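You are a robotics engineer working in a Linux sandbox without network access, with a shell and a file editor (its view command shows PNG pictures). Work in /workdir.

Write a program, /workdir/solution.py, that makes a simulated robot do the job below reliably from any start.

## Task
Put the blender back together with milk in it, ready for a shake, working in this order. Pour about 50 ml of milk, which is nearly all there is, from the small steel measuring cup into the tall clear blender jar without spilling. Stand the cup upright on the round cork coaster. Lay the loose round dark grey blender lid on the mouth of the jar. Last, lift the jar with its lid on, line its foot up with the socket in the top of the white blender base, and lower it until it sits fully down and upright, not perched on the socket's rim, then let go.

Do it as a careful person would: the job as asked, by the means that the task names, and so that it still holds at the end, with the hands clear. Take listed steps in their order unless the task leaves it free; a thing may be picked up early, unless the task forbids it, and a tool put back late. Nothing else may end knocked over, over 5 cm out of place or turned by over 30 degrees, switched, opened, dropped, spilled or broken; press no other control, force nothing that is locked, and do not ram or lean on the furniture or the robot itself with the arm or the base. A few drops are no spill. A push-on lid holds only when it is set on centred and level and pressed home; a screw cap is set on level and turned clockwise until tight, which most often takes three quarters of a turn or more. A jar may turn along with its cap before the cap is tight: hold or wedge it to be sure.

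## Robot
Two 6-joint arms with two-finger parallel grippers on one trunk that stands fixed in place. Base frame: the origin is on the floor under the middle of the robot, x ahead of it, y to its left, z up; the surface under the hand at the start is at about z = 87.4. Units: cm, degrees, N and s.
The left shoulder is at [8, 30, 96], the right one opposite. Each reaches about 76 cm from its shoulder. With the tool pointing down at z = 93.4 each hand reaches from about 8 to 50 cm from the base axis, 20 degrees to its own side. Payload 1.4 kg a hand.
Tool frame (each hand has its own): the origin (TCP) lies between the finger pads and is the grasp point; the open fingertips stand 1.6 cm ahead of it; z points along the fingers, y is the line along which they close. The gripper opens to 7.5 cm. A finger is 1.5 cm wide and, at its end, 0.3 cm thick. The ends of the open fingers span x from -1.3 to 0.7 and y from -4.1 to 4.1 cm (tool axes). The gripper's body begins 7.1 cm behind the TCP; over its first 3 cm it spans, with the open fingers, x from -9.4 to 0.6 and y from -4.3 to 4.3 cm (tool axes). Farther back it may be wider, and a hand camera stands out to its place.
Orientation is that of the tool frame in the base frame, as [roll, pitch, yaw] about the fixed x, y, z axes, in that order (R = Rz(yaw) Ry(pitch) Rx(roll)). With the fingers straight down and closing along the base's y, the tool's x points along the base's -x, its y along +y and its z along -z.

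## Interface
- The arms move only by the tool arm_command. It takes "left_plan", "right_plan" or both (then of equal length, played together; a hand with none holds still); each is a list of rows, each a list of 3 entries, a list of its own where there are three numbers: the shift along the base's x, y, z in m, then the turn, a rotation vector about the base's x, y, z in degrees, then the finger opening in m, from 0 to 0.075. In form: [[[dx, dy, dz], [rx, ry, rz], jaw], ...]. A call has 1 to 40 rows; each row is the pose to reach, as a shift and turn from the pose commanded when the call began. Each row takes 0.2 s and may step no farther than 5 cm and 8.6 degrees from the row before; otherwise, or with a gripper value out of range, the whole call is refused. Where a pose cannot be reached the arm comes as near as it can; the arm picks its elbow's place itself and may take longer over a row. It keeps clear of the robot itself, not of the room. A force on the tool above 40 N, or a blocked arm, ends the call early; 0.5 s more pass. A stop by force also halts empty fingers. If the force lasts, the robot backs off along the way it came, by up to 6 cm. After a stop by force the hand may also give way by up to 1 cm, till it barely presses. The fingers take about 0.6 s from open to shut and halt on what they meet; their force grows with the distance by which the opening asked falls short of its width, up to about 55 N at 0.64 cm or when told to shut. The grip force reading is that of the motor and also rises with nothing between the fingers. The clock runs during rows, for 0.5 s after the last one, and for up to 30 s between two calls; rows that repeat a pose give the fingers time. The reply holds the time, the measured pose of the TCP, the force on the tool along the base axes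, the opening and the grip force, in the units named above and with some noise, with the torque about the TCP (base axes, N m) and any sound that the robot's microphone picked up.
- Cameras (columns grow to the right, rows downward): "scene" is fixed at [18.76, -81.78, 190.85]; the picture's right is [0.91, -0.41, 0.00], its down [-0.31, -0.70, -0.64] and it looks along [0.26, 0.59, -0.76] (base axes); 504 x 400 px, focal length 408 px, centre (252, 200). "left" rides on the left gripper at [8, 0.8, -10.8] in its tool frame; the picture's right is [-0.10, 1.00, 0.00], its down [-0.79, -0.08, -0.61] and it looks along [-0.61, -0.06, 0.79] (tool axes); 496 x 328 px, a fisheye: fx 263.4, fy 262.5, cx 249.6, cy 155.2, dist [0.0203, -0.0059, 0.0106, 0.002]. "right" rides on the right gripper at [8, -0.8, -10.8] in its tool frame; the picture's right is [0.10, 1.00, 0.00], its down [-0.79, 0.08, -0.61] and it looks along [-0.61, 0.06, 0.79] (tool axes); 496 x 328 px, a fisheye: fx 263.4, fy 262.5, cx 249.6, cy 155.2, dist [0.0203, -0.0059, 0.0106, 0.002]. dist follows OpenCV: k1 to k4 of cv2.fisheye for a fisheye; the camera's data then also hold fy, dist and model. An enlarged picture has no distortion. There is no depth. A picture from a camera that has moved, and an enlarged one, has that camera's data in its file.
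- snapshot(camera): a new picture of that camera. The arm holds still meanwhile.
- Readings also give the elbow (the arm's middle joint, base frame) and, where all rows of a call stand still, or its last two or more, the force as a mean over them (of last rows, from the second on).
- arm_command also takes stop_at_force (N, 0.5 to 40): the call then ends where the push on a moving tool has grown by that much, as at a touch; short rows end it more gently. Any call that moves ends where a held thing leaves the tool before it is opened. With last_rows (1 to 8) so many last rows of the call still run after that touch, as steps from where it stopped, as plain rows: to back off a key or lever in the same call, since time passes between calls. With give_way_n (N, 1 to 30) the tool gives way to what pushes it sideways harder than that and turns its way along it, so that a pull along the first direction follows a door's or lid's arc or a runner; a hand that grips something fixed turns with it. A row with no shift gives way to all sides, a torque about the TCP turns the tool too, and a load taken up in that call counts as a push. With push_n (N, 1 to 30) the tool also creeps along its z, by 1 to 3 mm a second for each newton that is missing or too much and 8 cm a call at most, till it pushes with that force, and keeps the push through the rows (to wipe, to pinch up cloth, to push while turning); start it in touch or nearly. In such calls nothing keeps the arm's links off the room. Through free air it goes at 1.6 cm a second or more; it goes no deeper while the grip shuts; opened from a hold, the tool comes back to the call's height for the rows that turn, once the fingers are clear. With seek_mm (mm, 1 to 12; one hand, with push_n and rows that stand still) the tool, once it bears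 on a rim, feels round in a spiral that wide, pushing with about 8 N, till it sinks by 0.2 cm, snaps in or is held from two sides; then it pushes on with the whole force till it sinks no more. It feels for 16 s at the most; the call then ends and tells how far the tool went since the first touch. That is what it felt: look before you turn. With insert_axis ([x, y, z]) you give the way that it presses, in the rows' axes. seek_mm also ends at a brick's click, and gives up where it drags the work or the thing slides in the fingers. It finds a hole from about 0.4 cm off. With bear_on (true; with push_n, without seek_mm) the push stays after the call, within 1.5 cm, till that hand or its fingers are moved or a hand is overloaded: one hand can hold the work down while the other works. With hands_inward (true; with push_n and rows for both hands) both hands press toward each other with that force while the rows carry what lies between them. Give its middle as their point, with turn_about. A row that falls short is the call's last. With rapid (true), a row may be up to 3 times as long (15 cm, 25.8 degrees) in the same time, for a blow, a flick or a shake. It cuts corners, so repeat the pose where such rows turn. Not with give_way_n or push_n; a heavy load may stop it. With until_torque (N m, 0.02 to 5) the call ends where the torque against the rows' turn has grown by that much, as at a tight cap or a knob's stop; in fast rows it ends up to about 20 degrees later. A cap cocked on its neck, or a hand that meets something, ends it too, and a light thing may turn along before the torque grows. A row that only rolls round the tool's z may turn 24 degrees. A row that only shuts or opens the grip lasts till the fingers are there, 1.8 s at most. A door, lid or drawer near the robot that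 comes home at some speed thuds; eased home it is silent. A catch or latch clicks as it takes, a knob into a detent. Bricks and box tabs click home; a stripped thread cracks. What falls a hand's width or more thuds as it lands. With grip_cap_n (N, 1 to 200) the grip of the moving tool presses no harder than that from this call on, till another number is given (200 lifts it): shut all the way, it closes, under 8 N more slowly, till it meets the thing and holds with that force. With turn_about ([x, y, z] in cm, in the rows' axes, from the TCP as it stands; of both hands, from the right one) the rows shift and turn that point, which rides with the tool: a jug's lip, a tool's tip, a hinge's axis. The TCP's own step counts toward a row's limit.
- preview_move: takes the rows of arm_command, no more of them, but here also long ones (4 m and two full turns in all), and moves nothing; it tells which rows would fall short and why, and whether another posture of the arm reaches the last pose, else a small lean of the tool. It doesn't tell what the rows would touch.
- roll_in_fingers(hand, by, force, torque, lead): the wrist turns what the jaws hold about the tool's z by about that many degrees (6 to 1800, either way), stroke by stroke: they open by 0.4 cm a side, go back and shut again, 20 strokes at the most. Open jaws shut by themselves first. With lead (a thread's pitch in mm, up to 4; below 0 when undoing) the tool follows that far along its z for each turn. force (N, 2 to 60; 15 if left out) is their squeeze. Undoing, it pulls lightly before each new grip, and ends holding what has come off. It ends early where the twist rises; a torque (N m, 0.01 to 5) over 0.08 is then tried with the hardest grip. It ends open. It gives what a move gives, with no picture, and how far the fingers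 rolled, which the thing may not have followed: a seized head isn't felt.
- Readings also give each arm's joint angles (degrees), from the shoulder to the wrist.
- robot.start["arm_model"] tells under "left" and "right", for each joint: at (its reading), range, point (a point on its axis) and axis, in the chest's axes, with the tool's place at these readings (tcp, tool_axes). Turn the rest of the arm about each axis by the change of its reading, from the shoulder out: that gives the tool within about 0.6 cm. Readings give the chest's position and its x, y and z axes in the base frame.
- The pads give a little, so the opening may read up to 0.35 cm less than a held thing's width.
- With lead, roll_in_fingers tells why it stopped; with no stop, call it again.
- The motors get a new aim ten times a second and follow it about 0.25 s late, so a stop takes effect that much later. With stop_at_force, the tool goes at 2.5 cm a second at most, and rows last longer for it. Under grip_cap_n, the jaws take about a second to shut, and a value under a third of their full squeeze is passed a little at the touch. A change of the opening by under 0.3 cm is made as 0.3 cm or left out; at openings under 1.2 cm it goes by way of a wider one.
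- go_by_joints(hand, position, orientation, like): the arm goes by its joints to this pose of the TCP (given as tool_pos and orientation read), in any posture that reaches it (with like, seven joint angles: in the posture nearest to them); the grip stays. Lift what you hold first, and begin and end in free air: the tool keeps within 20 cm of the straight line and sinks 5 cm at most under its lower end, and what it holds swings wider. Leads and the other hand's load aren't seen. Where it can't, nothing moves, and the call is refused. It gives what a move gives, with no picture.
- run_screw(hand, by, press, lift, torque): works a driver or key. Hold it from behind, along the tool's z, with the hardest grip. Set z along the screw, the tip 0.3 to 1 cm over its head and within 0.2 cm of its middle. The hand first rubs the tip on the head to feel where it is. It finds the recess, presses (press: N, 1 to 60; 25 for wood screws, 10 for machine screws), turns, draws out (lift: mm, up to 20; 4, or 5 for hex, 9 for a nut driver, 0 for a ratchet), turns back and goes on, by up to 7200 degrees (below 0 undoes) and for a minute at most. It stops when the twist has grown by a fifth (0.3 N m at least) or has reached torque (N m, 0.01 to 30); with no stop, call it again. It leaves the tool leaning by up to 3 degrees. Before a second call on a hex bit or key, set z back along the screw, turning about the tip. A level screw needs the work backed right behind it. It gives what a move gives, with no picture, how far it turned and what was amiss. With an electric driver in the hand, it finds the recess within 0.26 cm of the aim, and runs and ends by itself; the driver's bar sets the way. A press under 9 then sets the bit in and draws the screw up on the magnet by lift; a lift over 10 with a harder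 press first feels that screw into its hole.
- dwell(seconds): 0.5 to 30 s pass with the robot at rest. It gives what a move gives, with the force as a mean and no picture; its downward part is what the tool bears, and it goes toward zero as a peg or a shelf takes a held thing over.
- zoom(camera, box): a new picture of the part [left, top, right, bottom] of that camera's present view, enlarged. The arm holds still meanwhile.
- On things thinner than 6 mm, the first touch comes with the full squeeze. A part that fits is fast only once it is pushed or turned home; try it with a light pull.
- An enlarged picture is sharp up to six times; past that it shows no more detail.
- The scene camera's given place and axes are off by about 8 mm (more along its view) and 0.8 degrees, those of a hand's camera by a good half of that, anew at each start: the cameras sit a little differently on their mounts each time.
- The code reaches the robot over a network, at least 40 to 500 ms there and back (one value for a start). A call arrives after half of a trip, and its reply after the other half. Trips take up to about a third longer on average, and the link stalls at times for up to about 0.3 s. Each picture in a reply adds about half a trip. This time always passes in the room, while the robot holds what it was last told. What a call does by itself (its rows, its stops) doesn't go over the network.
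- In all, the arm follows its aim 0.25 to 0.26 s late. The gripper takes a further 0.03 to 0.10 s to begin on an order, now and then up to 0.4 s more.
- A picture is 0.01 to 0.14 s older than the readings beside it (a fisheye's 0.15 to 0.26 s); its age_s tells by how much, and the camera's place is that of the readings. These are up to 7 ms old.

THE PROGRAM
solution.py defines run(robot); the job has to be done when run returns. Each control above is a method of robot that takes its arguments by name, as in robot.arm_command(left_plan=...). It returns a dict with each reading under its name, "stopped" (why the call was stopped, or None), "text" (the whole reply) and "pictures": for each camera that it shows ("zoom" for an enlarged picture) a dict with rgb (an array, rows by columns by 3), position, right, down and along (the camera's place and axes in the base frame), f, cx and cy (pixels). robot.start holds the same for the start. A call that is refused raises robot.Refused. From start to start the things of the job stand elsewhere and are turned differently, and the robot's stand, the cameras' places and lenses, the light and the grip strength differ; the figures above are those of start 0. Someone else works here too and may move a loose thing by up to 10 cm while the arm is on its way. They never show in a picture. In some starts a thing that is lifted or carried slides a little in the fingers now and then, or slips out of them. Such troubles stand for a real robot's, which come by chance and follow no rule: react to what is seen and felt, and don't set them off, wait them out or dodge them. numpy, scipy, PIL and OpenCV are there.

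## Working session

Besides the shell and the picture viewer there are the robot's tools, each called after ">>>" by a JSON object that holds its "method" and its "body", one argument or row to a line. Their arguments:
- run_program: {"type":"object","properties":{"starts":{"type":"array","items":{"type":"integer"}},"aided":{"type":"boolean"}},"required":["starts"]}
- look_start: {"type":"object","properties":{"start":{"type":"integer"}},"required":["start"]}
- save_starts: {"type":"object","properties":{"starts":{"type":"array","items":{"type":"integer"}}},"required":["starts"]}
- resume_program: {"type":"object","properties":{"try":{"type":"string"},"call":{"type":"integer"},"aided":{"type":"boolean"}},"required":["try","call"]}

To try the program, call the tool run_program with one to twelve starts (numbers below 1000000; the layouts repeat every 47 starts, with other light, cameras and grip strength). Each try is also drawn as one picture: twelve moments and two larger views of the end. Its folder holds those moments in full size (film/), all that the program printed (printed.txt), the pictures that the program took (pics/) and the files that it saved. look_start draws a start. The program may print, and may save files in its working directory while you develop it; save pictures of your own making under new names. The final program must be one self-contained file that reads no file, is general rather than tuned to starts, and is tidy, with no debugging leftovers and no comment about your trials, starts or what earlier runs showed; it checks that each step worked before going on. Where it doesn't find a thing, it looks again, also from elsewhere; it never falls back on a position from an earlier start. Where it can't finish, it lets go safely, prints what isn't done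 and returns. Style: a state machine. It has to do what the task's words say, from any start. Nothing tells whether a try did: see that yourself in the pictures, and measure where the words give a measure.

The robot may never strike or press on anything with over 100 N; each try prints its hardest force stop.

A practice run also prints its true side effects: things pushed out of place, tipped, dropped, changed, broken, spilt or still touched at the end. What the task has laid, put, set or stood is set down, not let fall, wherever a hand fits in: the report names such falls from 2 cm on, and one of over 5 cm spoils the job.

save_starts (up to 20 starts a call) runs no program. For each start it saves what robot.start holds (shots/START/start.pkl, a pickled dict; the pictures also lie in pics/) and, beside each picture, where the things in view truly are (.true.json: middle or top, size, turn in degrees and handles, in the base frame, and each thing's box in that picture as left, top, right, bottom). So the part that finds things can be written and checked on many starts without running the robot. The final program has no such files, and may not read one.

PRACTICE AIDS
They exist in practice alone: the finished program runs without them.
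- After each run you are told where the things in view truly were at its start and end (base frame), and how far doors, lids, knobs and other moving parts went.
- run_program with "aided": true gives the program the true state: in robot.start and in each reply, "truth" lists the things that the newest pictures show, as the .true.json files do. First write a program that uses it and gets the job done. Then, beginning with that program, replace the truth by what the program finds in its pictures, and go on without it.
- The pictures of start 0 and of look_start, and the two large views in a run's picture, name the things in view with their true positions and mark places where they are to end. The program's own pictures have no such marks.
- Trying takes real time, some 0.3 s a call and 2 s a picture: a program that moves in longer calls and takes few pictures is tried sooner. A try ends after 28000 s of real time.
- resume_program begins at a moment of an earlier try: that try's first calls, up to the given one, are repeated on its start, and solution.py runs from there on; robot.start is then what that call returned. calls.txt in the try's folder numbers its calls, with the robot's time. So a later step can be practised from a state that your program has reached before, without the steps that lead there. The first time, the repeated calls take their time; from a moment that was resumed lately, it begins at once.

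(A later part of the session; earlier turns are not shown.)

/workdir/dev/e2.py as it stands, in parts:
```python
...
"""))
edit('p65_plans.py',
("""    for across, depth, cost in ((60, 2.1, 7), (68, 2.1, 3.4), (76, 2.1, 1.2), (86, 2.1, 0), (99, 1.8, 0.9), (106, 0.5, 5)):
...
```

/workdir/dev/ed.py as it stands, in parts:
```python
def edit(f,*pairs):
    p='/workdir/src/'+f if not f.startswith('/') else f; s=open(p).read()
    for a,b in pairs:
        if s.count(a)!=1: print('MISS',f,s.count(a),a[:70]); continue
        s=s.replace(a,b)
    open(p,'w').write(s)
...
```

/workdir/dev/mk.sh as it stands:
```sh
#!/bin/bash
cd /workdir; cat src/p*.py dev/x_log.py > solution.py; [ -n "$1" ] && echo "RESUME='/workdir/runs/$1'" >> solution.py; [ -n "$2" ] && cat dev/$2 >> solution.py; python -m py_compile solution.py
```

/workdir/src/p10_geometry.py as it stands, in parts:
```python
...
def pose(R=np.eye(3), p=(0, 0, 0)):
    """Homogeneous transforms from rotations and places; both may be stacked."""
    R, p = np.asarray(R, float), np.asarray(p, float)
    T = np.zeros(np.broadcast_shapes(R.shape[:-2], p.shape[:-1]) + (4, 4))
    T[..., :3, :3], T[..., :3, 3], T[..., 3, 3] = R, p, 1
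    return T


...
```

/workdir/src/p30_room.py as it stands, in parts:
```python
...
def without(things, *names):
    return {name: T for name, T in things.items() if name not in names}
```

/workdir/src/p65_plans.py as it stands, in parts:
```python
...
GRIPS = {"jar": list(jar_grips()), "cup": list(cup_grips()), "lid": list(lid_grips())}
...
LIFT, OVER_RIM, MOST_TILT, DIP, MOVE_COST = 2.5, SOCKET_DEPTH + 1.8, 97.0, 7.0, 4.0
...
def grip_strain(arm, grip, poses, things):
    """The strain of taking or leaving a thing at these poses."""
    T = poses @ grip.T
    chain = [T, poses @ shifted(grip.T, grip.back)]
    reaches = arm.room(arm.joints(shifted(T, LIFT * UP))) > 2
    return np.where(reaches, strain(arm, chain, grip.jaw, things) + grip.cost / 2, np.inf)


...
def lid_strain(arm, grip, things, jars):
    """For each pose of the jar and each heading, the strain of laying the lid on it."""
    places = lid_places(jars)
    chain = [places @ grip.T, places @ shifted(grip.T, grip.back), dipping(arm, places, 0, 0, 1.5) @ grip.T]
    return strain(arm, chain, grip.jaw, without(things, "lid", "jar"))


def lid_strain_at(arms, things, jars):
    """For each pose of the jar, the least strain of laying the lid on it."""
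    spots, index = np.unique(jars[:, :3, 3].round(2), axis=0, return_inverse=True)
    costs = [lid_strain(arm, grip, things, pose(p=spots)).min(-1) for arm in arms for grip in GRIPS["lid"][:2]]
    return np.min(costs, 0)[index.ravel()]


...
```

```bash
cd /workdir/dev; cat p2.py; cat > e5.py <<'E'
from ed import *
edit('p65_plans.py',
('''    """For each pose of the jar, the least strain of laying the lid on it."""
    spots, index = np.unique(jars[:, :3, 3].round(2), axis=0, return_inverse=True)
    costs = [lid_strain(arm, grip, things, pose(p=spots)).min(-1) for arm in arms for grip in GRIPS["lid"][:2]]
    return''','''    """For each pose of the jar, the least strain of laying the lid on it, with that of fetching the lid."""
    spots, index = np.unique(jars[:, :3, 3].round(2), axis=0, return_inverse=True)
    costs, others = [], without(things, "lid")
    for arm in arms:
        fetch = min(MOVE_COST, *(grip_strain(arm, grip, things["lid"][None], others)[0] for grip in GRIPS["lid"]))
        costs += [fetch + lid_strain(arm, grip, things, pose(p=spots)).min(-1) for grip in GRIPS["lid"][:2]]
    return'''))
E
python e5.py
```

```text
from lib import *
import warnings; warnings.simplefilter('ignore')
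def sim(s):
    th,arms,eye=layout(s); J=Job(FakeRobot(load(s))); J.things=th; out='%d cup%s'%(s,fmt(th['cup']))
    for a in J.arms: a.q=PARKED
    def fin(arm,g): return pour_strain(arm,g,J.things).min()+min(coaster_strain(arm,g,J.things).min(),MOVE_COST+1)
    def chain(n,*f):
        nonlocal out
        for k in range(5):
            m=J.plan(n,*f); out+=' [%.1f %s %s]'%(m.cost,m.arm.hand[0],gname(n,m.grip))
            if m.place is None: return m
            th[n]=m.place; out+=fmt(m.place)
        raise Trouble('LOOP')
    try:
        m=chain('cup',fin); c=coaster_strain(m.arm,m.grip,th); out+=' co%.1f'%c.min()
        th['cup']=coaster_places(th)[c.argmin() if np.isfinite(c.min()) else 10]; out+=' |jar'+fmt(th['jar'])
        chain('jar',J.seating_cost,lambda jars: lid_strain_at(J.arms,th,jars)); out+=' |lid'
        chain('lid',lambda arm,g: lid_strain(arm,g,th,th['jar']).min())
    except Trouble as e: out+=' !!'+str(e)
    return out
for s in eval(sys.argv[1]): t=time.time(); print(sim(s),'%.0fs'%(time.time()-t),flush=True)
```

```bash
cd /workdir/dev; export OMP_NUM_THREADS=1; (timeout 560 python p2.py "range(0,24)" > /tmp/a.txt 2>&1 &  timeout 560 python p2.py "range(24,47)" > /tmp/b.txt 2>&1; wait); cat /tmp/a.txt /tmp/b.txt | sed 's/ cup(.*|jar/ jar/' | cut -c1-170
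```

```text
0 jar(48,-9,63) [4.6 l b86/l90/z13](48,-18,90) [0.2 r b87/l97/z14] |lid [0.1 r hdl52] 4s
1 jar(52,-15,0) [11.0 r b-105/l82/z11](48,-18,-90) [0.5 r b-87/l97/z14] |lid [0.1 r hdl52] 4s
2 jar(51,2,-93) [4.9 l b-86/l90/z13](44,-8,-105) [0.4 r b-87/l97/z14] |lid [0.1 r hdl52] 4s
3 jar(49,-5,141) [4.5 r b86/l90/z13](44,-8,135) [0.2 r b87/l97/z13] |lid [0.1 r hdl52] 5s
4 jar(51,1,-92) [4.9 l b-86/l90/z13](44,-8,-105) [0.4 r b-87/l97/z14] |lid [0.1 r hdl52] 5s
5 jar(44,-11,-24) [2.9 r b-86/l90/z13] |lid [0.1 r hdl52] 3s
6 jar(50,-1,162) [4.9 r b86/l90/z13](44,-8,135) [0.5 r b87/l97/z13] |lid [0.1 r hdl52] 4s
7 jar(45,-5,-107) [2.8 r b-86/l90/z13] |lid [1.5 r hdl52] 1s
8 jar(52,0,0) [6.8 r b-99/l89/z13](44,-8,-75) [1.4 r b-87/l97/z14] |lid [0.1 r hdl52] 5s
9 jar(42,-7,164) [0.1 r b86/l90/z13] |lid [0.1 r hdl52] 3s
10 jar(49,-12,167) [4.9 r b86/l90/z13](44,-14,120) [0.5 r b87/l97/z13] |lid [0.1 r hdl52] 7s
11 jar(49,0,159) [4.6 r b86/l90/z13](44,-8,135) [0.2 r b87/l97/z13] |lid [0.1 r hdl52] 4s
12 jar(48,-11,178) [2.0 r b76/l91/z13] |lid [0.7 r hdl52] 3s
13 jar(51,-3,93) [4.5 r b86/l90/z13](44,-8,135) [0.2 r b87/l97/z13] |lid [0.1 r hdl52] 6s
14 jar(49,-16,-174) [4.5 l b-86/l90/z13](44,-14,165) [0.2 r b86/l90/z11] |lid [0.1 r hdl52] 4s
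15 jar(52,0,0) [5.9 r b-99/l89/z13](44,-8,-75) [0.5 r b-87/l97/z14] |lid [0.1 r hdl52] 5s
16 jar(51,-3,167) [4.5 r b86/l90/z13](44,-8,135) [0.2 r b87/l97/z13] |lid [0.1 r hdl52] 4s
17 jar(50,1,-99) [5.3 l b-86/l90/z13](44,-8,180) [0.9 r b76/l91/z11] |lid [0.1 r hdl52] 4s
18 jar(43,-9,-7) [4.3 r b-100/l96/z14] |lid [0.1 r hdl52] 3s
19 jar(52,0,0) [5.9 r b-99/l89/z13](44,-8,-75) [0.5 r b-87/l97/z14] |lid [0.1 r hdl52] 5s
20 jar(50,-12,172) [5.7 r b76/l91/z13](44,-14,105) [0.1 r b86/l90/z11] |lid [0.1 r hdl52] 4s
21 jar(44,-3,-82) [4.8 r b-86/l90/z13](44,-8,-105) [0.4 r b-87/l97/z14] |lid [0.1 r hdl52] 4s
22 jar(52,-5,0) [6.2 r b-99/l89/z13](44,-8,-75) [0.2 r b-87/l97/z14] |lid [0.1 r hdl52] 5s
23 jar(47,4,12) [6.6 r b-99/l89/z13](44,-8,-75) [0.5 r b-87/l97/z14] |lid [0.1 r hdl52] 4s
24 jar(52,-15,0) [11.2 r b-105/l82/z11](48,-18,-90) [0.8 r b-87/l97/z14] |lid [0.1 r hdl52] 4s
25 jar(53,-3,88) [5.1 r b86/l90/z13](44,-8,105) [0.7 r b76/l91/z11] |lid [0.1 r hdl52] 5s
26 jar(52,0,0) [7.2 r b-99/l89/z13](44,-8,-75) [1.8 r b-77/l98/z14] |lid [0.1 r hdl52] 6s
27 jar(52,0,0) [7.4 r b-99/l89/z13](44,-8,-75) [2.0 r b-87/l97/z14] |lid [0.1 r hdl52] 6s
28 jar(51,-15,106) [4.4 r b86/l90/z13](48,-18,120) [0.2 r b87/l97/z14] |lid [0.1 r hdl52] 5s
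29 jar(52,-10,0) [8.2 r b-98/l82/z11](44,-8,-105) [1.2 r b-87/l97/z14] |lid [0.1 r hdl52] 4s
30 jar(47,-8,-95) [1.2 r b-87/l97/z14] |lid [1.0 r hdl52] 3s
31 jar(43,-9,-17) [3.6 r b-100/l96/z14] |lid [0.1 r hdl52] 1s
32 jar(47,-8,86) [4.4 r b86/l90/z13](44,-8,135) [0.2 r b87/l97/z13] |lid [0.1 r hdl52] 6s
33 jar(46,2,5) [6.0 r b-99/l89/z13](44,-8,-75) [0.5 r b-87/l97/z14] |lid [0.1 r hdl52] 6s
34 jar(51,-3,-166) [5.1 l b-87/l97/z14](44,-8,-105) [0.1 r b-86/l90/z11] |lid [0.1 r hdl52] 4s
35 jar(52,0,0) [5.9 r b-99/l89/z13](44,-8,-75) [0.5 r b-87/l97/z14] |lid [0.1 r hdl52] 5s
36 jar(42,-10,0) [4.8 l b86/l90/z13](48,-18,90) [0.2 r b87/l97/z14] |lid [0.1 r hdl52] 6s
37 jar(44,-6,89) [1.0 r b87/l97/z14] |lid [0.1 r hdl52] 3s
38 jar(43,10,92) [5.1 r b87/l97/z13] |lid [4.7 r hdl52](44,-18,0) [0.1 l hdl52] 6s
39 jar(47,-10,-5) [4.3 r b-100/l96/z14] |lid [0.3 r hdl52] 3s
40 jar(44,-4,-3) [6.0 l b99/l89/z13](48,-18,90) [0.6 r b87/l97/z14] |lid [0.1 r hdl52] 6s
41 jar(47,-5,0) [6.5 r b-99/l89/z13](43,-8,-90) [0.6 r b-86/l90/z13] |lid [0.1 r hdl52] 7s
42 jar(47,-10,0) [4.4 r b-100/l96/z14] |lid [0.5 r hdl52] 2s
43 jar(44,-9,4) [4.9 l b86/l90/z13](48,-18,90) [0.4 r b87/l97/z14] |lid [0.1 r hdl52] 4s
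44 jar(46,-3,2) [6.0 l b99/l89/z13](48,-18,90) [0.5 r b87/l97/z14] |lid [0.1 r hdl52] 4s
45 jar(46,-0,-8) [6.8 r b-99/l89/z13](44,-8,-75) [1.5 r b-87/l97/z14] |lid [0.1 r hdl52] 4s
46 jar(48,-6,-173) [4.4 l b-86/l90/z13](44,-8,-105) [0.1 r b-86/l90/z11] |lid [0.1 r hdl52] 5s
```

```bash
cd /workdir/dev; sh mk.sh
```

```text
(no output)
```

>>> {"method": "run_program", "body": {
  "starts": [478,483,484,485,486,487,488,489,490,491,492,493],
  "aided": true
}}

```text
start 478: the program ran to its end; ended at 638 s after 469 calls; force stops 0; side effects: none; picture: runs/056_start478/film.png
truly, at the start (base frame, cm): measuring cup middle [48.3, -18.3, 94.0], turned 7.0 degrees; blender jar middle [54.6, 0.0, 102.4], turned 180.0 degrees; cork coaster middle [49.2, 25.1, 91.6], turned -172.0 degrees; blender jar lid middle [50.0, -40.0, 93.5], turned -180.0 degrees; blender base jar seat top [76.5, -16.5, 104.9], turned -80.0 degrees; knotted salt sachet middle [47.5, 48.5, 95.5], turned 180.0 degrees; blender base dial middle [66.7, -18.2, 98.4], turned to 0.0 degrees (shut 0.0, open 140.0); kettle switch middle [69.4, -31.0, 95.2], turned to 0.0 degrees (shut 0.0, open 14.0); pot cupboard right door middle [39.9, 37.1, 48.7], turned to 0.0 degrees (shut 0.0, open 100.0); broccoli floret middle [70.2, 20.8, 100.8], turned -107.0 degrees; broccoli floret middle [68.2, 18.7, 105.2], turned -104.0 degrees; broccoli floret middle [68.3, 15.1, 101.3], turned -31.0 degrees; crumpled freezer bag middle [57.0, 64.0, 93.1], turned 180.0 degrees; breakfast top drawer middle [57.8, -1.7, 70.4], slid to 0.0 (shut 0.0, open 40.0); broccoli floret middle [71.4, 13.5, 96.0], turned -87.0 degrees
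truly, at the end (base frame, cm): measuring cup middle [46.3, 22.2, 94.5], turned -134.0 degrees; blender jar middle [74.6, -18.2, 115.9], turned 43.0 degrees; cork coaster middle [49.4, 25.3, 91.6], turned -171.0 degrees; blender jar lid middle [76.5, -16.4, 128.4], turned -152.0 degrees; aluminium dutch pot lid middle [-7.3, -66.5, 104.8], turned -155.0 degrees; aluminium dutch pot middle [-7.3, -66.5, 97.7], turned -155.0 degrees; coffee carafe middle [46.1, -76.3, 104.2], turned 138.0 degrees
truly, parts that move: blender base dial turns from 0 (shut) to 140 (open) degrees: 0 at the start, 0 to 0 on the way, 0 at the end; kettle switch turns from 0 (shut) to 14 (open) degrees: 0 at the start, 0 to 0 on the way, 0 at the end; pot cupboard right door turns from 0 (shut) to 100 (open) degrees: 0 at the start, 0 to 0 on the way, 0 at the end; breakfast top drawer slides from 0 (shut) to 400 (open) mm: 0 at the start, 0 to 0 on the way, 0 at the end; coffee maker brew button slides from 0 (shut) to 3 (open) mm: -0 at the start, -0 to -0 on the way, -0 at the end; kettle lid turns from 0 (shut) to 82 (open) degrees: -0 at the start, -0 to -0 on the way, -0 at the end; toaster cancel button slides from 0 (shut) to 2 (open) mm: -0 at the start, -0 to -0 on the way, -0 at the end; toaster browning dial turns from 0 (shut) to 250 (open) degrees: 100 at the start, 100 to 100 on the way, 100 at the end
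About 52 of 65 ml are in the jar.
lay_lid: stopped in row 11 (right hand): the held thing left the tool; the commanded pose is now the measured one
The blender is ready.

start 483: the program ran to its end; ended at 751 s after 492 calls; force stops 0; side effects: none; picture: runs/056_start483/film.png
truly, at the start (base frame, cm): measuring cup middle [50.6, -22.2, 94.0], turned 97.0 degrees; blender jar middle [51.0, -0.7, 102.4], turned -87.0 degrees; cork coaster middle [41.8, 24.5, 91.6], turned -162.0 degrees; blender jar lid middle [50.0, -40.0, 93.5], turned -180.0 degrees; blender base jar seat top [76.5, -16.5, 104.9], turned -80.0 degrees; knotted salt sachet middle [47.5, 48.5, 95.5], turned 180.0 degrees; blender base dial middle [66.7, -18.2, 98.4], turned to 0.0 degrees (shut 0.0, open 140.0); kettle switch middle [69.4, -31.0, 95.2], turned to 0.0 degrees (shut 0.0, open 14.0); pot cupboard right door middle [39.9, 37.1, 48.7], turned to 0.0 degrees (shut 0.0, open 100.0); broccoli floret middle [68.2, 18.7, 105.2], turned -104.0 degrees; broccoli floret middle [68.3, 15.1, 101.3], turned -31.0 degrees; breakfast top drawer middle [57.8, -1.7, 70.4], slid to 0.0 (shut 0.0, open 40.0); crumpled freezer bag middle [57.0, 64.0, 93.1], turned 180.0 degrees; broccoli floret middle [71.4, 13.5, 96.0], turned -87.0 degrees; broccoli floret middle [70.0, 10.7, 98.8], turned 165.0 degrees
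truly, at the end (base frame, cm): measuring cup middle [39.2, 22.3, 94.5], turned -135.0 degrees; blender jar middle [74.5, -14.6, 115.9], turned -45.0 degrees; cork coaster middle [41.9, 24.7, 91.6], turned -162.0 degrees; blender jar lid middle [76.4, -16.4, 128.4], turned -79.0 degrees; aluminium dutch pot middle [-7.3, -66.5, 97.7], turned -155.0 degrees; aluminium dutch pot lid middle [-7.3, -66.5, 104.8], turned -155.0 degrees; knotted salt sachet middle [47.5, 48.5, 95.5], turned 180.0 degrees
truly, parts that move: blender base dial turns from 0 (shut) to 140 (open) degrees: 0 at the start, 0 to 0 on the way, 0 at the end; kettle switch turns from 0 (shut) to 14 (open) degrees: 0 at the start, 0 to 0 on the way, 0 at the end; pot cupboard right door turns from 0 (shut) to 100 (open) degrees: 0 at the start, 0 to 0 on the way, 0 at the end; breakfast top drawer slides from 0 (shut) to 400 (open) mm: 0 at the start, 0 to 0 on the way, 0 at the end; coffee maker brew button slides from 0 (shut) to 3 (open) mm: -0 at the start, -0 to -0 on the way, -0 at the end; toaster cancel button slides from 0 (shut) to 2 (open) mm: -0 at the start, -0 to -0 on the way, -0 at the end; kettle lid turns from 0 (shut) to 82 (open) degrees: -0 at the start, -0 to -0 on the way, -0 at the end; toaster browning dial turns from 0 (shut) to 250 (open) degrees: 100 at the start, 100 to 100 on the way, 100 at the end
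stand_cup: the cup has slid in the fingers
About 50 of 69 ml are in the jar.
lay_lid: the lid does not lie flat on the jar
The blender is ready.

start 484: the program ran to its end; ended at 507 s after 388 calls; force stops 0; side effects: none; picture: runs/056_start484/film.png
truly, at the start (base frame, cm): measuring cup middle [43.1, -29.9, 94.0], turned 179.0 degrees; blender jar middle [46.6, -16.4, 102.4], turned 6.0 degrees; cork coaster middle [41.8, 16.7, 91.6], turned -102.0 degrees; blender jar lid middle [50.0, -50.0, 93.5], turned -180.0 degrees; blender base jar seat top [76.5, -26.5, 104.9], turned -80.0 degrees; knotted salt sachet middle [47.5, 38.5, 95.5], turned 180.0 degrees; crumpled freezer bag middle [57.0, 54.0, 93.1], turned 180.0 degrees; small cutting board middle [56.0, 58.5, 91.6], turned -180.0 degrees; blender base dial middle [66.7, -28.2, 98.4], turned to 0.0 degrees (shut 0.0, open 140.0); kettle switch middle [69.4, -41.0, 95.2], turned to 0.0 degrees (shut 0.0, open 14.0); pot cupboard right door middle [39.9, 27.1, 48.7], turned to 0.0 degrees (shut 0.0, open 100.0); breakfast top drawer middle [57.8, -11.7, 70.4], slid to 0.0 (shut 0.0, open 40.0)
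truly, at the end (base frame, cm): measuring cup middle [38.3, 15.0, 94.5], turned -150.0 degrees; blender jar middle [74.7, -24.8, 115.9], turned -46.0 degrees; cork coaster middle [41.9, 16.9, 91.6], turned -103.0 degrees; blender jar lid middle [76.5, -26.7, 128.4], turned -140.0 degrees; blender base jar seat top [76.5, -26.5, 104.9], turned -80.0 degrees; knotted salt sachet middle [47.5, 38.5, 95.5], turned 180.0 degrees; aluminium dutch pot middle [-7.3, -76.5, 97.7], turned -155.0 degrees; aluminium dutch pot lid middle [-7.3, -76.5, 104.8], turned -155.0 degrees; crumpled freezer bag middle [57.0, 54.0, 93.1], turned 180.0 degrees; small cutting board middle [56.0, 58.5, 91.6], turned -180.0 degrees
truly, parts that move: blender base dial turns from 0 (shut) to 140 (open) degrees: 0 at the start, 0 to 0 on the way, 0 at the end; kettle switch turns from 0 (shut) to 14 (open) degrees: 0 at the start, 0 to 0 on the way, 0 at the end; pot cupboard right door turns from 0 (shut) to 100 (open) degrees: 0 at the start, 0 to 0 on the way, 0 at the end; breakfast top drawer slides from 0 (shut) to 400 (open) mm: 0 at the start, 0 to 0 on the way, 0 at the end; kettle lid turns from 0 (shut) to 82 (open) degrees: -0 at the start, -0 to -0 on the way, -0 at the end; toaster cancel button slides from 0 (shut) to 2 (open) mm: -0 at the start, -0 to -0 on the way, -0 at the end; toaster browning dial turns from 0 (shut) to 250 (open) degrees: 100 at the start, 100 to 100 on the way, 100 at the end; toaster lever slides from 0 (shut) to 74 (open) mm: -0 at the start, -0 to -0 on the way, -0 at the end
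About 51 of 65 ml are in the jar.
The blender is ready.

start 485: the program ran to its end; ended at 825 s after 600 calls; force stops 0; side effects: none; picture: runs/056_start485/film.png
truly, at the start (base frame, cm): measuring cup middle [50.0, -20.5, 94.0], turned -59.0 degrees; blender jar middle [54.6, 0.0, 102.4], turned 180.0 degrees; cork coaster middle [53.5, 16.0, 91.6], turned -81.0 degrees; blender jar lid middle [50.0, -40.0, 93.5], turned -180.0 degrees; blender base jar seat top [76.5, -16.5, 104.9], turned -80.0 degrees; knotted salt sachet middle [47.5, 48.5, 95.5], turned 180.0 degrees; blender base dial middle [66.7, -18.2, 98.4], turned to 0.0 degrees (shut 0.0, open 140.0); kettle switch middle [69.4, -31.0, 95.2], turned to 0.0 degrees (shut 0.0, open 14.0); pot cupboard right door middle [39.9, 37.1, 48.7], turned to 0.0 degrees (shut 0.0, open 100.0); broccoli floret middle [68.2, 18.7, 105.2], turned -104.0 degrees; broccoli floret middle [68.3, 15.1, 101.3], turned -31.0 degrees; crumpled freezer bag middle [57.0, 64.0, 93.1], turned 180.0 degrees; breakfast top drawer middle [57.8, -1.7, 70.4], slid to 0.0 (shut 0.0, open 40.0); broccoli floret middle [71.4, 13.5, 96.0], turned -87.0 degrees
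truly, at the end (base frame, cm): measuring cup middle [49.9, 15.6, 94.5], turned -165.0 degrees; blender jar middle [75.2, -18.7, 115.9], turned 59.0 degrees; cork coaster middle [53.7, 16.2, 91.6], turned -81.0 degrees; blender jar lid middle [76.6, -16.4, 128.4], turned -125.0 degrees; aluminium dutch pot lid middle [-7.3, -66.5, 104.8], turned -155.0 degrees; aluminium dutch pot middle [-7.3, -66.5, 97.7], turned -155.0 degrees; knotted salt sachet middle [47.5, 48.5, 95.5], turned 180.0 degrees; coffee maker brew button middle [41.0, -70.0, 118.6], slid to -0.0 (shut 0.0, open 0.3)
truly, parts that move: blender base dial turns from 0 (shut) to 140 (open) degrees: 0 at the start, 0 to 0 on the way, 0 at the end; kettle switch turns from 0 (shut) to 14 (open) degrees: 0 at the start, 0 to 0 on the way, 0 at the end; pot cupboard right door turns from 0 (shut) to 100 (open) degrees: 0 at the start, 0 to 0 on the way, 0 at the end; breakfast top drawer slides from 0 (shut) to 400 (open) mm: 0 at the start, 0 to 0 on the way, 0 at the end; coffee maker brew button slides from 0 (shut) to 3 (open) mm: -0 at the start, -0 to -0 on the way, -0 at the end; toaster cancel button slides from 0 (shut) to 2 (open) mm: -0 at the start, -0 to -0 on the way, -0 at the end; kettle lid turns from 0 (shut) to 82 (open) degrees: -0 at the start, -0 to -0 on the way, -0 at the end; toaster browning dial turns from 0 (shut) to 250 (open) degrees: 100 at the start, 100 to 100 on the way, 100 at the end
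take_cup: the cup has slid in the fingers
stand_cup: the cup has slid in the fingers
About 55 of 61 ml are in the jar.
seat_jar: the closed jar has slid in the fingers
free_hand: the closed jar has slid in the fingers
free_hand: the closed jar has slid in the fingers
free_hand: the closed jar has slid in the fingers
seat_jar: the closed jar has slid in the fingers
The blender is ready.

start 486: the program ran to its end; ended at 300 s after 201 calls; force stops 0; side effects: blender jar was dragged, not carried; picture: runs/056_start486/film.png
truly, at the start (base frame, cm): measuring cup middle [51.9, -21.4, 94.0], turned 136.0 degrees; blender jar middle [48.9, -2.3, 102.4], turned -13.0 degrees; cork coaster middle [43.8, 23.2, 91.6], turned 141.0 degrees; blender jar lid middle [50.0, -40.0, 93.5], turned -180.0 degrees; blender base jar seat top [76.5, -16.5, 104.9], turned -80.0 degrees; knotted salt sachet middle [47.5, 48.5, 95.5], turned 180.0 degrees; blender base dial middle [66.7, -18.2, 98.4], turned to 0.0 degrees (shut 0.0, open 140.0); kettle switch middle [69.4, -31.0, 95.2], turned to 0.0 degrees (shut 0.0, open 14.0); pot cupboard right door middle [39.9, 37.1, 48.7], turned to 0.0 degrees (shut 0.0, open 100.0); broccoli floret middle [68.2, 18.7, 105.2], turned -104.0 degrees; broccoli floret middle [68.3, 15.1, 101.3], turned -31.0 degrees; breakfast top drawer middle [57.8, -1.7, 70.4], slid to 0.0 (shut 0.0, open 40.0); crumpled freezer bag middle [57.0, 64.0, 93.1], turned 180.0 degrees; broccoli floret middle [71.4, 13.5, 96.0], turned -87.0 degrees
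truly, at the end (base frame, cm): measuring cup middle [51.9, -21.4, 94.0], turned 136.0 degrees; blender jar middle [57.4, -1.2, 102.4], turned -14.0 degrees; cork coaster middle [43.8, 23.2, 91.6], turned 141.0 degrees; blender jar lid middle [50.0, -40.0, 93.5], turned -180.0 degrees; blender base jar seat top [76.5, -16.5, 104.9], turned -80.0 degrees; aluminium dutch pot lid middle [-7.3, -66.5, 104.8], turned -155.0 degrees; aluminium dutch pot middle [-7.3, -66.5, 97.7], turned -155.0 degrees; knotted salt sachet middle [47.5, 48.5, 95.5], turned 180.0 degrees
truly, parts that move: blender base dial turns from 0 (shut) to 140 (open) degrees: 0 at the start, 0 to 0 on the way, 0 at the end; kettle switch turns from 0 (shut) to 14 (open) degrees: 0 at the start, 0 to 0 on the way, 0 at the end; pot cupboard right door turns from 0 (shut) to 100 (open) degrees: 0 at the start, 0 to 0 on the way, 0 at the end; breakfast top drawer slides from 0 (shut) to 400 (open) mm: 0 at the start, 0 to 0 on the way, 0 at the end; coffee maker brew button slides from 0 (shut) to 3 (open) mm: -0 at the start, -0 to -0 on the way, -0 at the end; kettle lid turns from 0 (shut) to 82 (open) degrees: -0 at the start, -0 to -0 on the way, -0 at the end
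calibrate: the jar has moved
take_cup: no grip on the cup leads to its goal
take_cup: no grip on the cup leads to its goal
take_cup: no grip on the cup leads to its goal
take_cup: no grip on the cup leads to its goal
take_cup: no grip on the cup leads to its goal
take_cup: no grip on the cup leads to its goal
take_cup: no grip on the cup leads to its goal
take_cup: no grip on the cup leads to its goal
take_cup: no grip on the cup leads to its goal
take_cup: no grip on the cup leads to its goal
take_cup: no grip on the cup leads to its goal
take_cup: no grip on the cup leads to its goal
take_cup: no grip on the cup leads to its goal
take_cup: no grip on the cup leads to its goal
take_cup: no grip on the cup leads to its goal
take_cup: no grip on the cup leads to its goal
take_cup: no grip on the cup leads to its goal
take_cup: no grip on the cup leads to its goal
take_cup: no grip on the cup leads to its goal
take_cup: no grip on the cup leads to its goal
take_cup: no grip on the cup leads to its goal
take_cup: no grip on the cup leads to its goal
take_cup: no grip on the cup leads to its goal
Not done: pour the milk; stand the cup on the coaster; lay the lid on the jar; seat the jar in the base

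start 487: the program ran to its end; ended at 548 s after 366 calls; force stops 0; side effects: none; picture: runs/056_start487/film.png
truly, at the start (base frame, cm): measuring cup middle [51.1, -23.1, 94.0], turned -166.0 degrees; blender jar middle [49.9, -1.8, 102.4], turned 81.0 degrees; cork coaster middle [54.0, 21.6, 91.6], turned 27.0 degrees; blender jar lid middle [50.0, -40.0, 93.5], turned -180.0 degrees; blender base jar seat top [76.5, -16.5, 104.9], turned -80.0 degrees; knotted salt sachet middle [47.5, 48.5, 95.5], turned 180.0 degrees; blender base dial middle [66.7, -18.2, 98.4], turned to 0.0 degrees (shut 0.0, open 140.0); kettle switch middle [69.4, -31.0, 95.2], turned to 0.0 degrees (shut 0.0, open 14.0); pot cupboard right door middle [39.9, 37.1, 48.7], turned to 0.0 degrees (shut 0.0, open 100.0); broccoli floret middle [70.2, 20.8, 100.8], turned -107.0 degrees; broccoli floret middle [68.2, 18.7, 105.2], turned -104.0 degrees; broccoli floret middle [68.3, 15.1, 101.3], turned -31.0 degrees; crumpled freezer bag middle [57.0, 64.0, 93.1], turned 180.0 degrees; breakfast top drawer middle [57.8, -1.7, 70.4], slid to 0.0 (shut 0.0, open 40.0); broccoli floret middle [71.4, 13.5, 96.0], turned -87.0 degrees
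truly, at the end (base frame, cm): measuring cup middle [50.8, 19.6, 94.5], turned -153.0 degrees; blender jar middle [74.6, -18.3, 115.9], turned 45.0 degrees; cork coaster middle [54.1, 21.8, 91.6], turned 27.0 degrees; blender jar lid middle [76.4, -16.4, 128.4], turned -120.0 degrees; aluminium dutch pot lid middle [-7.3, -66.5, 104.8], turned -155.0 degrees; aluminium dutch pot middle [-7.3, -66.5, 97.7], turned -155.0 degrees; coffee maker brew button middle [41.0, -70.0, 118.6], slid to -0.0 (shut 0.0, open 0.3); coffee carafe middle [46.1, -76.3, 104.2], turned 138.0 degrees
truly, parts that move: blender base dial turns from 0 (shut) to 140 (open) degrees: 0 at the start, 0 to 0 on the way, 0 at the end; kettle switch turns from 0 (shut) to 14 (open) degrees: 0 at the start, 0 to 0 on the way, 0 at the end; pot cupboard right door turns from 0 (shut) to 100 (open) degrees: 0 at the start, 0 to 0 on the way, 0 at the end; breakfast top drawer slides from 0 (shut) to 400 (open) mm: 0 at the start, 0 to 0 on the way, 0 at the end; coffee maker brew button slides from 0 (shut) to 3 (open) mm: -0 at the start, -0 to -0 on the way, -0 at the end; toaster cancel button slides from 0 (shut) to 2 (open) mm: -0 at the start, -0 to -0 on the way, -0 at the end; kettle lid turns from 0 (shut) to 82 (open) degrees: -0 at the start, -0 to -0 on the way, -0 at the end; toaster browning dial turns from 0 (shut) to 250 (open) degrees: 100 at the start, 100 to 100 on the way, 100 at the end
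stand_cup: the cup has slid in the fingers
About 51 of 67 ml are in the jar.
The blender is ready.

start 488: the program ran to its end; ended at 576 s after 367 calls; force stops 0; side effects: none; picture: runs/056_start488/film.png
truly, at the start (base frame, cm): measuring cup middle [50.3, -28.4, 94.0], turned -73.0 degrees; blender jar middle [45.1, -9.4, 102.4], turned 173.0 degrees; cork coaster middle [48.6, 11.1, 91.6], turned 57.0 degrees; blender jar lid middle [50.0, -50.0, 93.5], turned -180.0 degrees; blender base jar seat top [76.5, -26.5, 104.9], turned -80.0 degrees; knotted salt sachet middle [47.5, 38.5, 95.5], turned 180.0 degrees; crumpled freezer bag middle [57.0, 54.0, 93.1], turned 180.0 degrees; blender base dial middle [66.7, -28.2, 98.4], turned to 0.0 degrees (shut 0.0, open 140.0); breakfast top drawer middle [57.8, -11.7, 70.4], slid to 0.0 (shut 0.0, open 40.0); small cutting board middle [56.0, 58.5, 91.6], turned -180.0 degrees; kettle switch middle [69.4, -41.0, 95.2], turned to 0.0 degrees (shut 0.0, open 14.0); pot cupboard right door middle [39.9, 27.1, 48.7], turned to 0.0 degrees (shut 0.0, open 100.0)
truly, at the end (base frame, cm): measuring cup middle [44.9, 10.3, 94.5], turned -164.0 degrees; blender jar middle [75.3, -28.8, 115.9], turned 58.0 degrees; cork coaster middle [48.8, 11.4, 91.6], turned 57.0 degrees; blender jar lid middle [76.7, -26.5, 128.4], turned 165.0 degrees; knotted salt sachet middle [47.5, 38.5, 95.5], turned 180.0 degrees; aluminium dutch pot middle [-7.3, -76.5, 97.7], turned -155.0 degrees; aluminium dutch pot lid middle [-7.3, -76.5, 104.8], turned -155.0 degrees; crumpled freezer bag middle [57.0, 54.0, 93.1], turned 180.0 degrees; small cutting board middle [56.0, 58.5, 91.6], turned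 -180.0 degrees
truly, parts that move: blender base dial turns from 0 (shut) to 140 (open) degrees: 0 at the start, 0 to 0 on the way, 0 at the end; breakfast top drawer slides from 0 (shut) to 400 (open) mm: 0 at the start, 0 to 0 on the way, 0 at the end; kettle switch turns from 0 (shut) to 14 (open) degrees: 0 at the start, 0 to 0 on the way, 0 at the end; pot cupboard right door turns from 0 (shut) to 100 (open) degrees: 0 at the start, 0 to 0 on the way, 0 at the end; kettle lid turns from 0 (shut) to 82 (open) degrees: -0 at the start, -0 to -0 on the way, -0 at the end; toaster cancel button slides from 0 (shut) to 2 (open) mm: -0 at the start, -0 to -0 on the way, -0 at the end; toaster browning dial turns from 0 (shut) to 250 (open) degrees: 100 at the start, 100 to 100 on the way, 100 at the end; toaster lever slides from 0 (shut) to 74 (open) mm: -0 at the start, -0 to -0 on the way, -0 at the end
About 51 of 68 ml are in the jar.
The blender is ready.

start 489: the program ran to its end; ended at 901 s after 519 calls; force stops 0; side effects: none; picture: runs/056_start489/film.png
truly, at the start (base frame, cm): measuring cup middle [43.9, -18.5, 94.0], turned 90.0 degrees; blender jar middle [54.6, 0.0, 102.4], turned 180.0 degrees; cork coaster middle [45.1, 17.8, 91.6], turned -74.0 degrees; blender jar lid middle [50.0, -40.0, 93.5], turned -180.0 degrees; blender base jar seat top [76.5, -16.5, 104.9], turned -80.0 degrees; knotted salt sachet middle [47.5, 48.5, 95.5], turned 180.0 degrees; blender base dial middle [66.7, -18.2, 98.4], turned to 0.0 degrees (shut 0.0, open 140.0); breakfast top drawer middle [57.8, -1.7, 70.4], slid to 0.0 (shut 0.0, open 40.0); kettle switch middle [69.4, -31.0, 95.2], turned to 0.0 degrees (shut 0.0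, open 14.0); pot cupboard right door middle [39.9, 37.1, 48.7], turned to 0.0 degrees (shut 0.0, open 100.0); broccoli floret middle [70.2, 20.8, 100.8], turned -107.0 degrees; broccoli floret middle [68.3, 15.1, 101.3], turned -31.0 degrees; broccoli floret middle [68.2, 18.7, 105.2], turned -104.0 degrees; broccoli floret middle [70.7, 17.2, 97.1], turned 115.0 degrees; crumpled freezer bag middle [57.0, 64.0, 93.1], turned 180.0 degrees; broccoli floret middle [71.4, 13.5, 96.0], turned -87.0 degrees
truly, at the end (base frame, cm): measuring cup middle [43.1, 21.4, 94.5], turned 121.0 degrees; blender jar middle [75.3, -18.8, 115.9], turned 59.0 degrees; cork coaster middle [45.3, 17.6, 91.6], turned -74.0 degrees; blender jar lid middle [76.7, -16.6, 128.4], turned 161.0 degrees; aluminium dutch pot middle [-7.3, -66.5, 97.7], turned -155.0 degrees; aluminium dutch pot lid middle [-7.3, -66.5, 104.8], turned -155.0 degrees; knotted salt sachet middle [47.5, 48.5, 95.5], turned 180.0 degrees; coffee maker brew button middle [41.0, -70.0, 118.6], slid to -0.0 (shut 0.0, open 0.3)
truly, parts that move: blender base dial turns from 0 (shut) to 140 (open) degrees: 0 at the start, 0 to 0 on the way, 0 at the end; breakfast top drawer slides from 0 (shut) to 400 (open) mm: 0 at the start, 0 to 0 on the way, 0 at the end; kettle switch turns from 0 (shut) to 14 (open) degrees: 0 at the start, 0 to 0 on the way, 0 at the end; pot cupboard right door turns from 0 (shut) to 100 (open) degrees: 0 at the start, 0 to 0 on the way, 0 at the end; coffee maker brew button slides from 0 (shut) to 3 (open) mm: -0 at the start, -0 to -0 on the way, -0 at the end; kettle lid turns from 0 (shut) to 82 (open) degrees: -0 at the start, -0 to -0 on the way, -0 at the end; toaster browning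 dial turns from 0 (shut) to 250 (open) degrees: 100 at the start, 100 to 100 on the way, 100 at the end; toaster lever slides from 0 (shut) to 74 (open) mm: -0 at the start, -0 to -0 on the way, -0 at the end
About 29 of 66 ml are in the jar.
About 55 of 66 ml are in the jar.
The blender is ready.

start 490: the program ran to its end; ended at 1105 s after 635 calls; force stops 0; side effects: none; picture: runs/056_start490/film.png
truly, at the start (base frame, cm): measuring cup middle [52.2, -28.6, 94.0], turned -178.0 degrees; blender jar middle [47.8, -12.1, 102.4], turned -8.0 degrees; cork coaster middle [45.0, 4.7, 91.6], turned -62.0 degrees; blender jar lid middle [50.0, -50.0, 93.5], turned -180.0 degrees; blender base jar seat top [76.5, -26.5, 104.9], turned -80.0 degrees; knotted salt sachet middle [47.5, 38.5, 95.5], turned 180.0 degrees; crumpled freezer bag middle [57.0, 54.0, 93.1], turned 180.0 degrees; breakfast top drawer middle [57.8, -11.7, 70.4], slid to 0.0 (shut 0.0, open 40.0); blender base dial middle [66.7, -28.2, 98.4], turned to 0.0 degrees (shut 0.0, open 140.0); small cutting board middle [56.0, 58.5, 91.6], turned -180.0 degrees; kettle switch middle [69.4, -41.0, 95.2], turned to 0.0 degrees (shut 0.0, open 14.0); pot cupboard right door middle [39.9, 27.1, 48.7], turned to 0.0 degrees (shut 0.0, open 100.0)
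truly, at the end (base frame, cm): measuring cup middle [40.8, 4.8, 94.5], turned 179.0 degrees; blender jar middle [74.4, -24.7, 115.9], turned -45.0 degrees; cork coaster middle [45.2, 4.9, 91.6], turned -62.0 degrees; blender jar lid middle [76.2, -26.5, 128.4], turned -48.0 degrees; blender base jar seat top [76.4, -26.5, 104.9], turned -80.0 degrees; knotted salt sachet middle [47.5, 38.5, 95.5], turned 180.0 degrees; aluminium dutch pot middle [-7.3, -76.5, 97.7], turned -155.0 degrees; aluminium dutch pot lid middle [-7.3, -76.5, 104.8], turned -155.0 degrees; crumpled freezer bag middle [57.0, 54.0, 93.1], turned 180.0 degrees; small cutting board middle [56.0, 58.5, 91.6], turned -180.0 degrees
truly, parts that move: breakfast top drawer slides from 0 (shut) to 400 (open) mm: 0 at the start, 0 to 0 on the way, 0 at the end; blender base dial turns from 0 (shut) to 140 (open) degrees: 0 at the start, 0 to 0 on the way, 0 at the end; kettle switch turns from 0 (shut) to 14 (open) degrees: 0 at the start, 0 to 0 on the way, 0 at the end; pot cupboard right door turns from 0 (shut) to 100 (open) degrees: 0 at the start, 0 to 0 on the way, 0 at the end; kettle lid turns from 0 (shut) to 82 (open) degrees: -0 at the start, -0 to -0 on the way, -0 at the end; toaster cancel button slides from 0 (shut) to 2 (open) mm: -0 at the start, -0 to -0 on the way, -0 at the end; toaster browning dial turns from 0 (shut) to 250 (open) degrees: 100 at the start, 100 to 100 on the way, 100 at the end; coffee maker brew button slides from 0 (shut) to 3 (open) mm: -0 at the start, -0 to -0 on the way, -0 at the end
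About 49 of 60 ml are in the jar.
inspect: not everything is in its place
inspect: not everything is in its place
seat_jar: the closed jar has slid in the fingers
inspect: not everything is in its place
The blender is ready.

start 491: the program ran to its end; ended at 565 s after 339 calls; force stops 0; side effects: none; picture: runs/056_start491/film.png
truly, at the start (base frame, cm): measuring cup middle [51.4, -22.5, 94.0], turned -173.0 degrees; blender jar middle [44.5, -5.4, 102.4], turned 98.0 degrees; cork coaster middle [53.5, 19.3, 91.6], turned 128.0 degrees; blender jar lid middle [50.0, -40.0, 93.5], turned -180.0 degrees; blender base jar seat top [76.5, -16.5, 104.9], turned -80.0 degrees; knotted salt sachet middle [47.5, 48.5, 95.5], turned 180.0 degrees; blender base dial middle [66.7, -18.2, 98.4], turned to 0.0 degrees (shut 0.0, open 140.0); kettle switch middle [69.4, -31.0, 95.2], turned to 0.0 degrees (shut 0.0, open 14.0); pot cupboard right door middle [39.9, 37.1, 48.7], turned to 0.0 degrees (shut 0.0, open 100.0); broccoli floret middle [70.2, 20.8, 100.8], turned -107.0 degrees; broccoli floret middle [68.2, 18.7, 105.2], turned -104.0 degrees; broccoli floret middle [68.3, 15.1, 101.3], turned -31.0 degrees; crumpled freezer bag middle [57.0, 64.0, 93.1], turned 180.0 degrees; breakfast top drawer middle [57.8, -1.7, 70.4], slid to 0.0 (shut 0.0, open 40.0); broccoli floret middle [71.4, 13.5, 96.0], turned -87.0 degrees; broccoli floret middle [70.0, 10.7, 98.8], turned 165.0 degrees
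truly, at the end (base frame, cm): measuring cup middle [50.0, 17.0, 94.5], turned -150.0 degrees; blender jar middle [75.3, -18.6, 115.9], turned 59.0 degrees; cork coaster middle [53.6, 19.4, 91.6], turned 128.0 degrees; blender jar lid middle [76.6, -16.3, 128.4], turned -108.0 degrees; aluminium dutch pot middle [-7.3, -66.5, 97.7], turned -155.0 degrees; aluminium dutch pot lid middle [-7.3, -66.5, 104.8], turned -155.0 degrees
truly, parts that move: blender base dial turns from 0 (shut) to 140 (open) degrees: 0 at the start, 0 to 0 on the way, 0 at the end; kettle switch turns from 0 (shut) to 14 (open) degrees: 0 at the start, 0 to 0 on the way, 0 at the end; pot cupboard right door turns from 0 (shut) to 100 (open) degrees: 0 at the start, 0 to 0 on the way, 0 at the end; breakfast top drawer slides from 0 (shut) to 400 (open) mm: 0 at the start, 0 to 0 on the way, 0 at the end; coffee maker brew button slides from 0 (shut) to 3 (open) mm: -0 at the start, -0 to -0 on the way, -0 at the end; toaster cancel button slides from 0 (shut) to 2 (open) mm: -0 at the start, -0 to -0 on the way, -0 at the end; kettle lid turns from 0 (shut) to 82 (open) degrees: -0 at the start, -0 to -0 on the way, -0 at the end; toaster browning dial turns from 0 (shut) to 250 (open) degrees: 100 at the start, 100 to 100 on the way, 100 at the end
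About 53 of 68 ml are in the jar.
The blender is ready.

start 492: the program ran to its end; ended at 774 s after 419 calls; force stops 0; side effects: none; picture: runs/056_start492/film.png
truly, at the start (base frame, cm): measuring cup middle [45.0, -25.6, 94.0], turned 104.0 degrees; blender jar middle [54.6, -5.0, 102.4], turned 180.0 degrees; cork coaster middle [50.1, 14.8, 91.6], turned -40.0 degrees; blender jar lid middle [50.0, -45.0, 93.5], turned -180.0 degrees; blender base jar seat top [76.5, -21.5, 104.9], turned -80.0 degrees; knotted salt sachet middle [47.5, 43.5, 95.5], turned 180.0 degrees; blender base dial middle [66.7, -23.2, 98.4], turned to 0.0 degrees (shut 0.0, open 140.0); crumpled freezer bag middle [57.0, 59.0, 93.1], turned 180.0 degrees; kettle switch middle [69.4, -36.0, 95.2], turned to 0.0 degrees (shut 0.0, open 14.0); breakfast top drawer middle [57.8, -6.7, 70.4], slid to 0.0 (shut 0.0, open 40.0); pot cupboard right door middle [39.9, 32.1, 48.7], turned to 0.0 degrees (shut 0.0, open 100.0); small cutting board middle [56.0, 63.5, 91.6], turned -180.0 degrees; broccoli floret middle [70.2, 15.8, 100.8], turned -107.0 degrees; broccoli floret middle [68.2, 13.7, 105.2], turned -104.0 degrees; broccoli floret middle [68.3, 10.1, 101.3], turned -31.0 degrees; broccoli floret middle [70.7, 12.2, 97.1], turned 115.0 degrees
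truly, at the end (base frame, cm): measuring cup middle [46.9, 12.9, 94.5], turned -147.0 degrees; blender jar middle [74.8, -23.3, 115.9], turned 46.0 degrees; cork coaster middle [50.3, 15.0, 91.6], turned -39.0 degrees; blender jar lid middle [76.6, -21.5, 128.4], turned -162.0 degrees; aluminium dutch pot middle [-7.3, -71.5, 97.7], turned -155.0 degrees; aluminium dutch pot lid middle [-7.3, -71.5, 104.8], turned -155.0 degrees
truly, parts that move: blender base dial turns from 0 (shut) to 140 (open) degrees: 0 at the start, 0 to 0 on the way, 0 at the end; kettle switch turns from 0 (shut) to 14 (open) degrees: 0 at the start, 0 to 0 on the way, 0 at the end; breakfast top drawer slides from 0 (shut) to 400 (open) mm: 0 at the start, 0 to 0 on the way, 0 at the end; pot cupboard right door turns from 0 (shut) to 100 (open) degrees: 0 at the start, 0 to 0 on the way, 0 at the end; coffee maker brew button slides from 0 (shut) to 3 (open) mm: -0 at the start, -0 to -0 on the way, -0 at the end; kettle lid turns from 0 (shut) to 82 (open) degrees: -0 at the start, -0 to -0 on the way, -0 at the end; toaster cancel button slides from 0 (shut) to 2 (open) mm: -0 at the start, -0 to -0 on the way, -0 at the end; toaster browning dial turns from 0 (shut) to 250 (open) degrees: 100 at the start, 100 to 100 on the way, 100 at the end
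About 61 of 65 ml are in the jar.
The blender is ready.

start 493: the program ran to its end; ended at 1316 s after 1015 calls; force stops 0; side effects: spilled 55 ml or g; measuring cup was dropped, not set down; something was spilt; picture: runs/056_start493/film.png
truly, at the start (base frame, cm): measuring cup middle [46.8, -14.3, 94.0], turned 131.0 degrees; blender jar middle [49.3, 5.0, 102.4], turned -168.0 degrees; cork coaster middle [51.3, 23.9, 91.6], turned 42.0 degrees; blender jar lid middle [50.0, -40.0, 93.5], turned -180.0 degrees; blender base jar seat top [76.5, -16.5, 104.9], turned -80.0 degrees; knotted salt sachet middle [47.5, 48.5, 95.5], turned 180.0 degrees; blender base dial middle [66.7, -18.2, 98.4], turned to 0.0 degrees (shut 0.0, open 140.0); kettle switch middle [69.4, -31.0, 95.2], turned to 0.0 degrees (shut 0.0, open 14.0); pot cupboard right door middle [39.9, 37.1, 48.7], turned to 0.0 degrees (shut 0.0, open 100.0); broccoli floret middle [68.3, 15.1, 101.3], turned -31.0 degrees; broccoli floret middle [68.2, 18.7, 105.2], turned -104.0 degrees; breakfast top drawer middle [57.8, -1.7, 70.4], slid to 0.0 (shut 0.0, open 40.0); crumpled freezer bag middle [57.0, 64.0, 93.1], turned 180.0 degrees; broccoli floret middle [71.4, 13.5, 96.0], turned -87.0 degrees; broccoli floret middle [70.0, 10.7, 98.8], turned 165.0 degrees
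truly, at the end (base frame, cm): blender jar middle [49.3, 5.0, 102.4], turned -168.0 degrees; cork coaster middle [51.3, 23.9, 91.6], turned 42.0 degrees; blender jar lid middle [50.0, -40.0, 93.5], turned -180.0 degrees; blender base jar seat top [76.5, -16.5, 104.9], turned -80.0 degrees; aluminium dutch pot lid middle [-7.3, -66.5, 104.8], turned -155.0 degrees; aluminium dutch pot middle [-7.3, -66.5, 97.7], turned -155.0 degrees; knotted salt sachet middle [47.5, 48.5, 95.5], turned 180.0 degrees
truly, parts that move: blender base dial turns from 0 (shut) to 140 (open) degrees: 0 at the start, 0 to 0 on the way, 0 at the end; kettle switch turns from 0 (shut) to 14 (open) degrees: 0 at the start, 0 to 0 on the way, 0 at the end; pot cupboard right door turns from 0 (shut) to 100 (open) degrees: 0 at the start, 0 to 0 on the way, 0 at the end; breakfast top drawer slides from 0 (shut) to 400 (open) mm: 0 at the start, 0 to 0 on the way, 0 at the end; toaster cancel button slides from 0 (shut) to 2 (open) mm: -0 at the start, -0 to -0 on the way, -0 at the end; kettle lid turns from 0 (shut) to 82 (open) degrees: -0 at the start, -0 to -0 on the way, -0 at the end; coffee maker brew button slides from 0 (shut) to 3 (open) mm: -0 at the start, -0 to -0 on the way, -0 at the end
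pour: stopped in row 8 (left hand): the held thing left the tool; the commanded pose is now the measured one
take_cup: the cup is not where the hand went for it
take_cup: the cup is not where the hand went for it
take_cup: the cup is not where the hand went for it
take_cup: the cup is not where the hand went for it
take_cup: the cup is not where the hand went for it
take_cup: the cup is not where the hand went for it
take_cup: the cup is not where the hand went for it
take_cup: the cup is not where the hand went for it
take_cup: the cup is not where the hand went for it
take_cup: the cup is not where the hand went for it
take_cup: the cup is not where the hand went for it
take_cup: the cup is not where the hand went for it
take_cup: the cup is not where the hand went for it
take_cup: the cup is not where the hand went for it
take_cup: the cup is not where the hand went for it
take_cup: the cup is not where the hand went for it
take_cup: the cup is not where the hand went for it
take_cup: the cup is not where the hand went for it
take_cup: the cup is not where the hand went for it
take_cup: the cup is not where the hand went for it
take_cup: the cup is not where the hand went for it
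take_cup: the cup is not where the hand went for it
take_cup: the cup is not where the hand went for it
Not done: pour the milk; stand the cup on the coaster; lay the lid on the jar; seat the jar in the base
```

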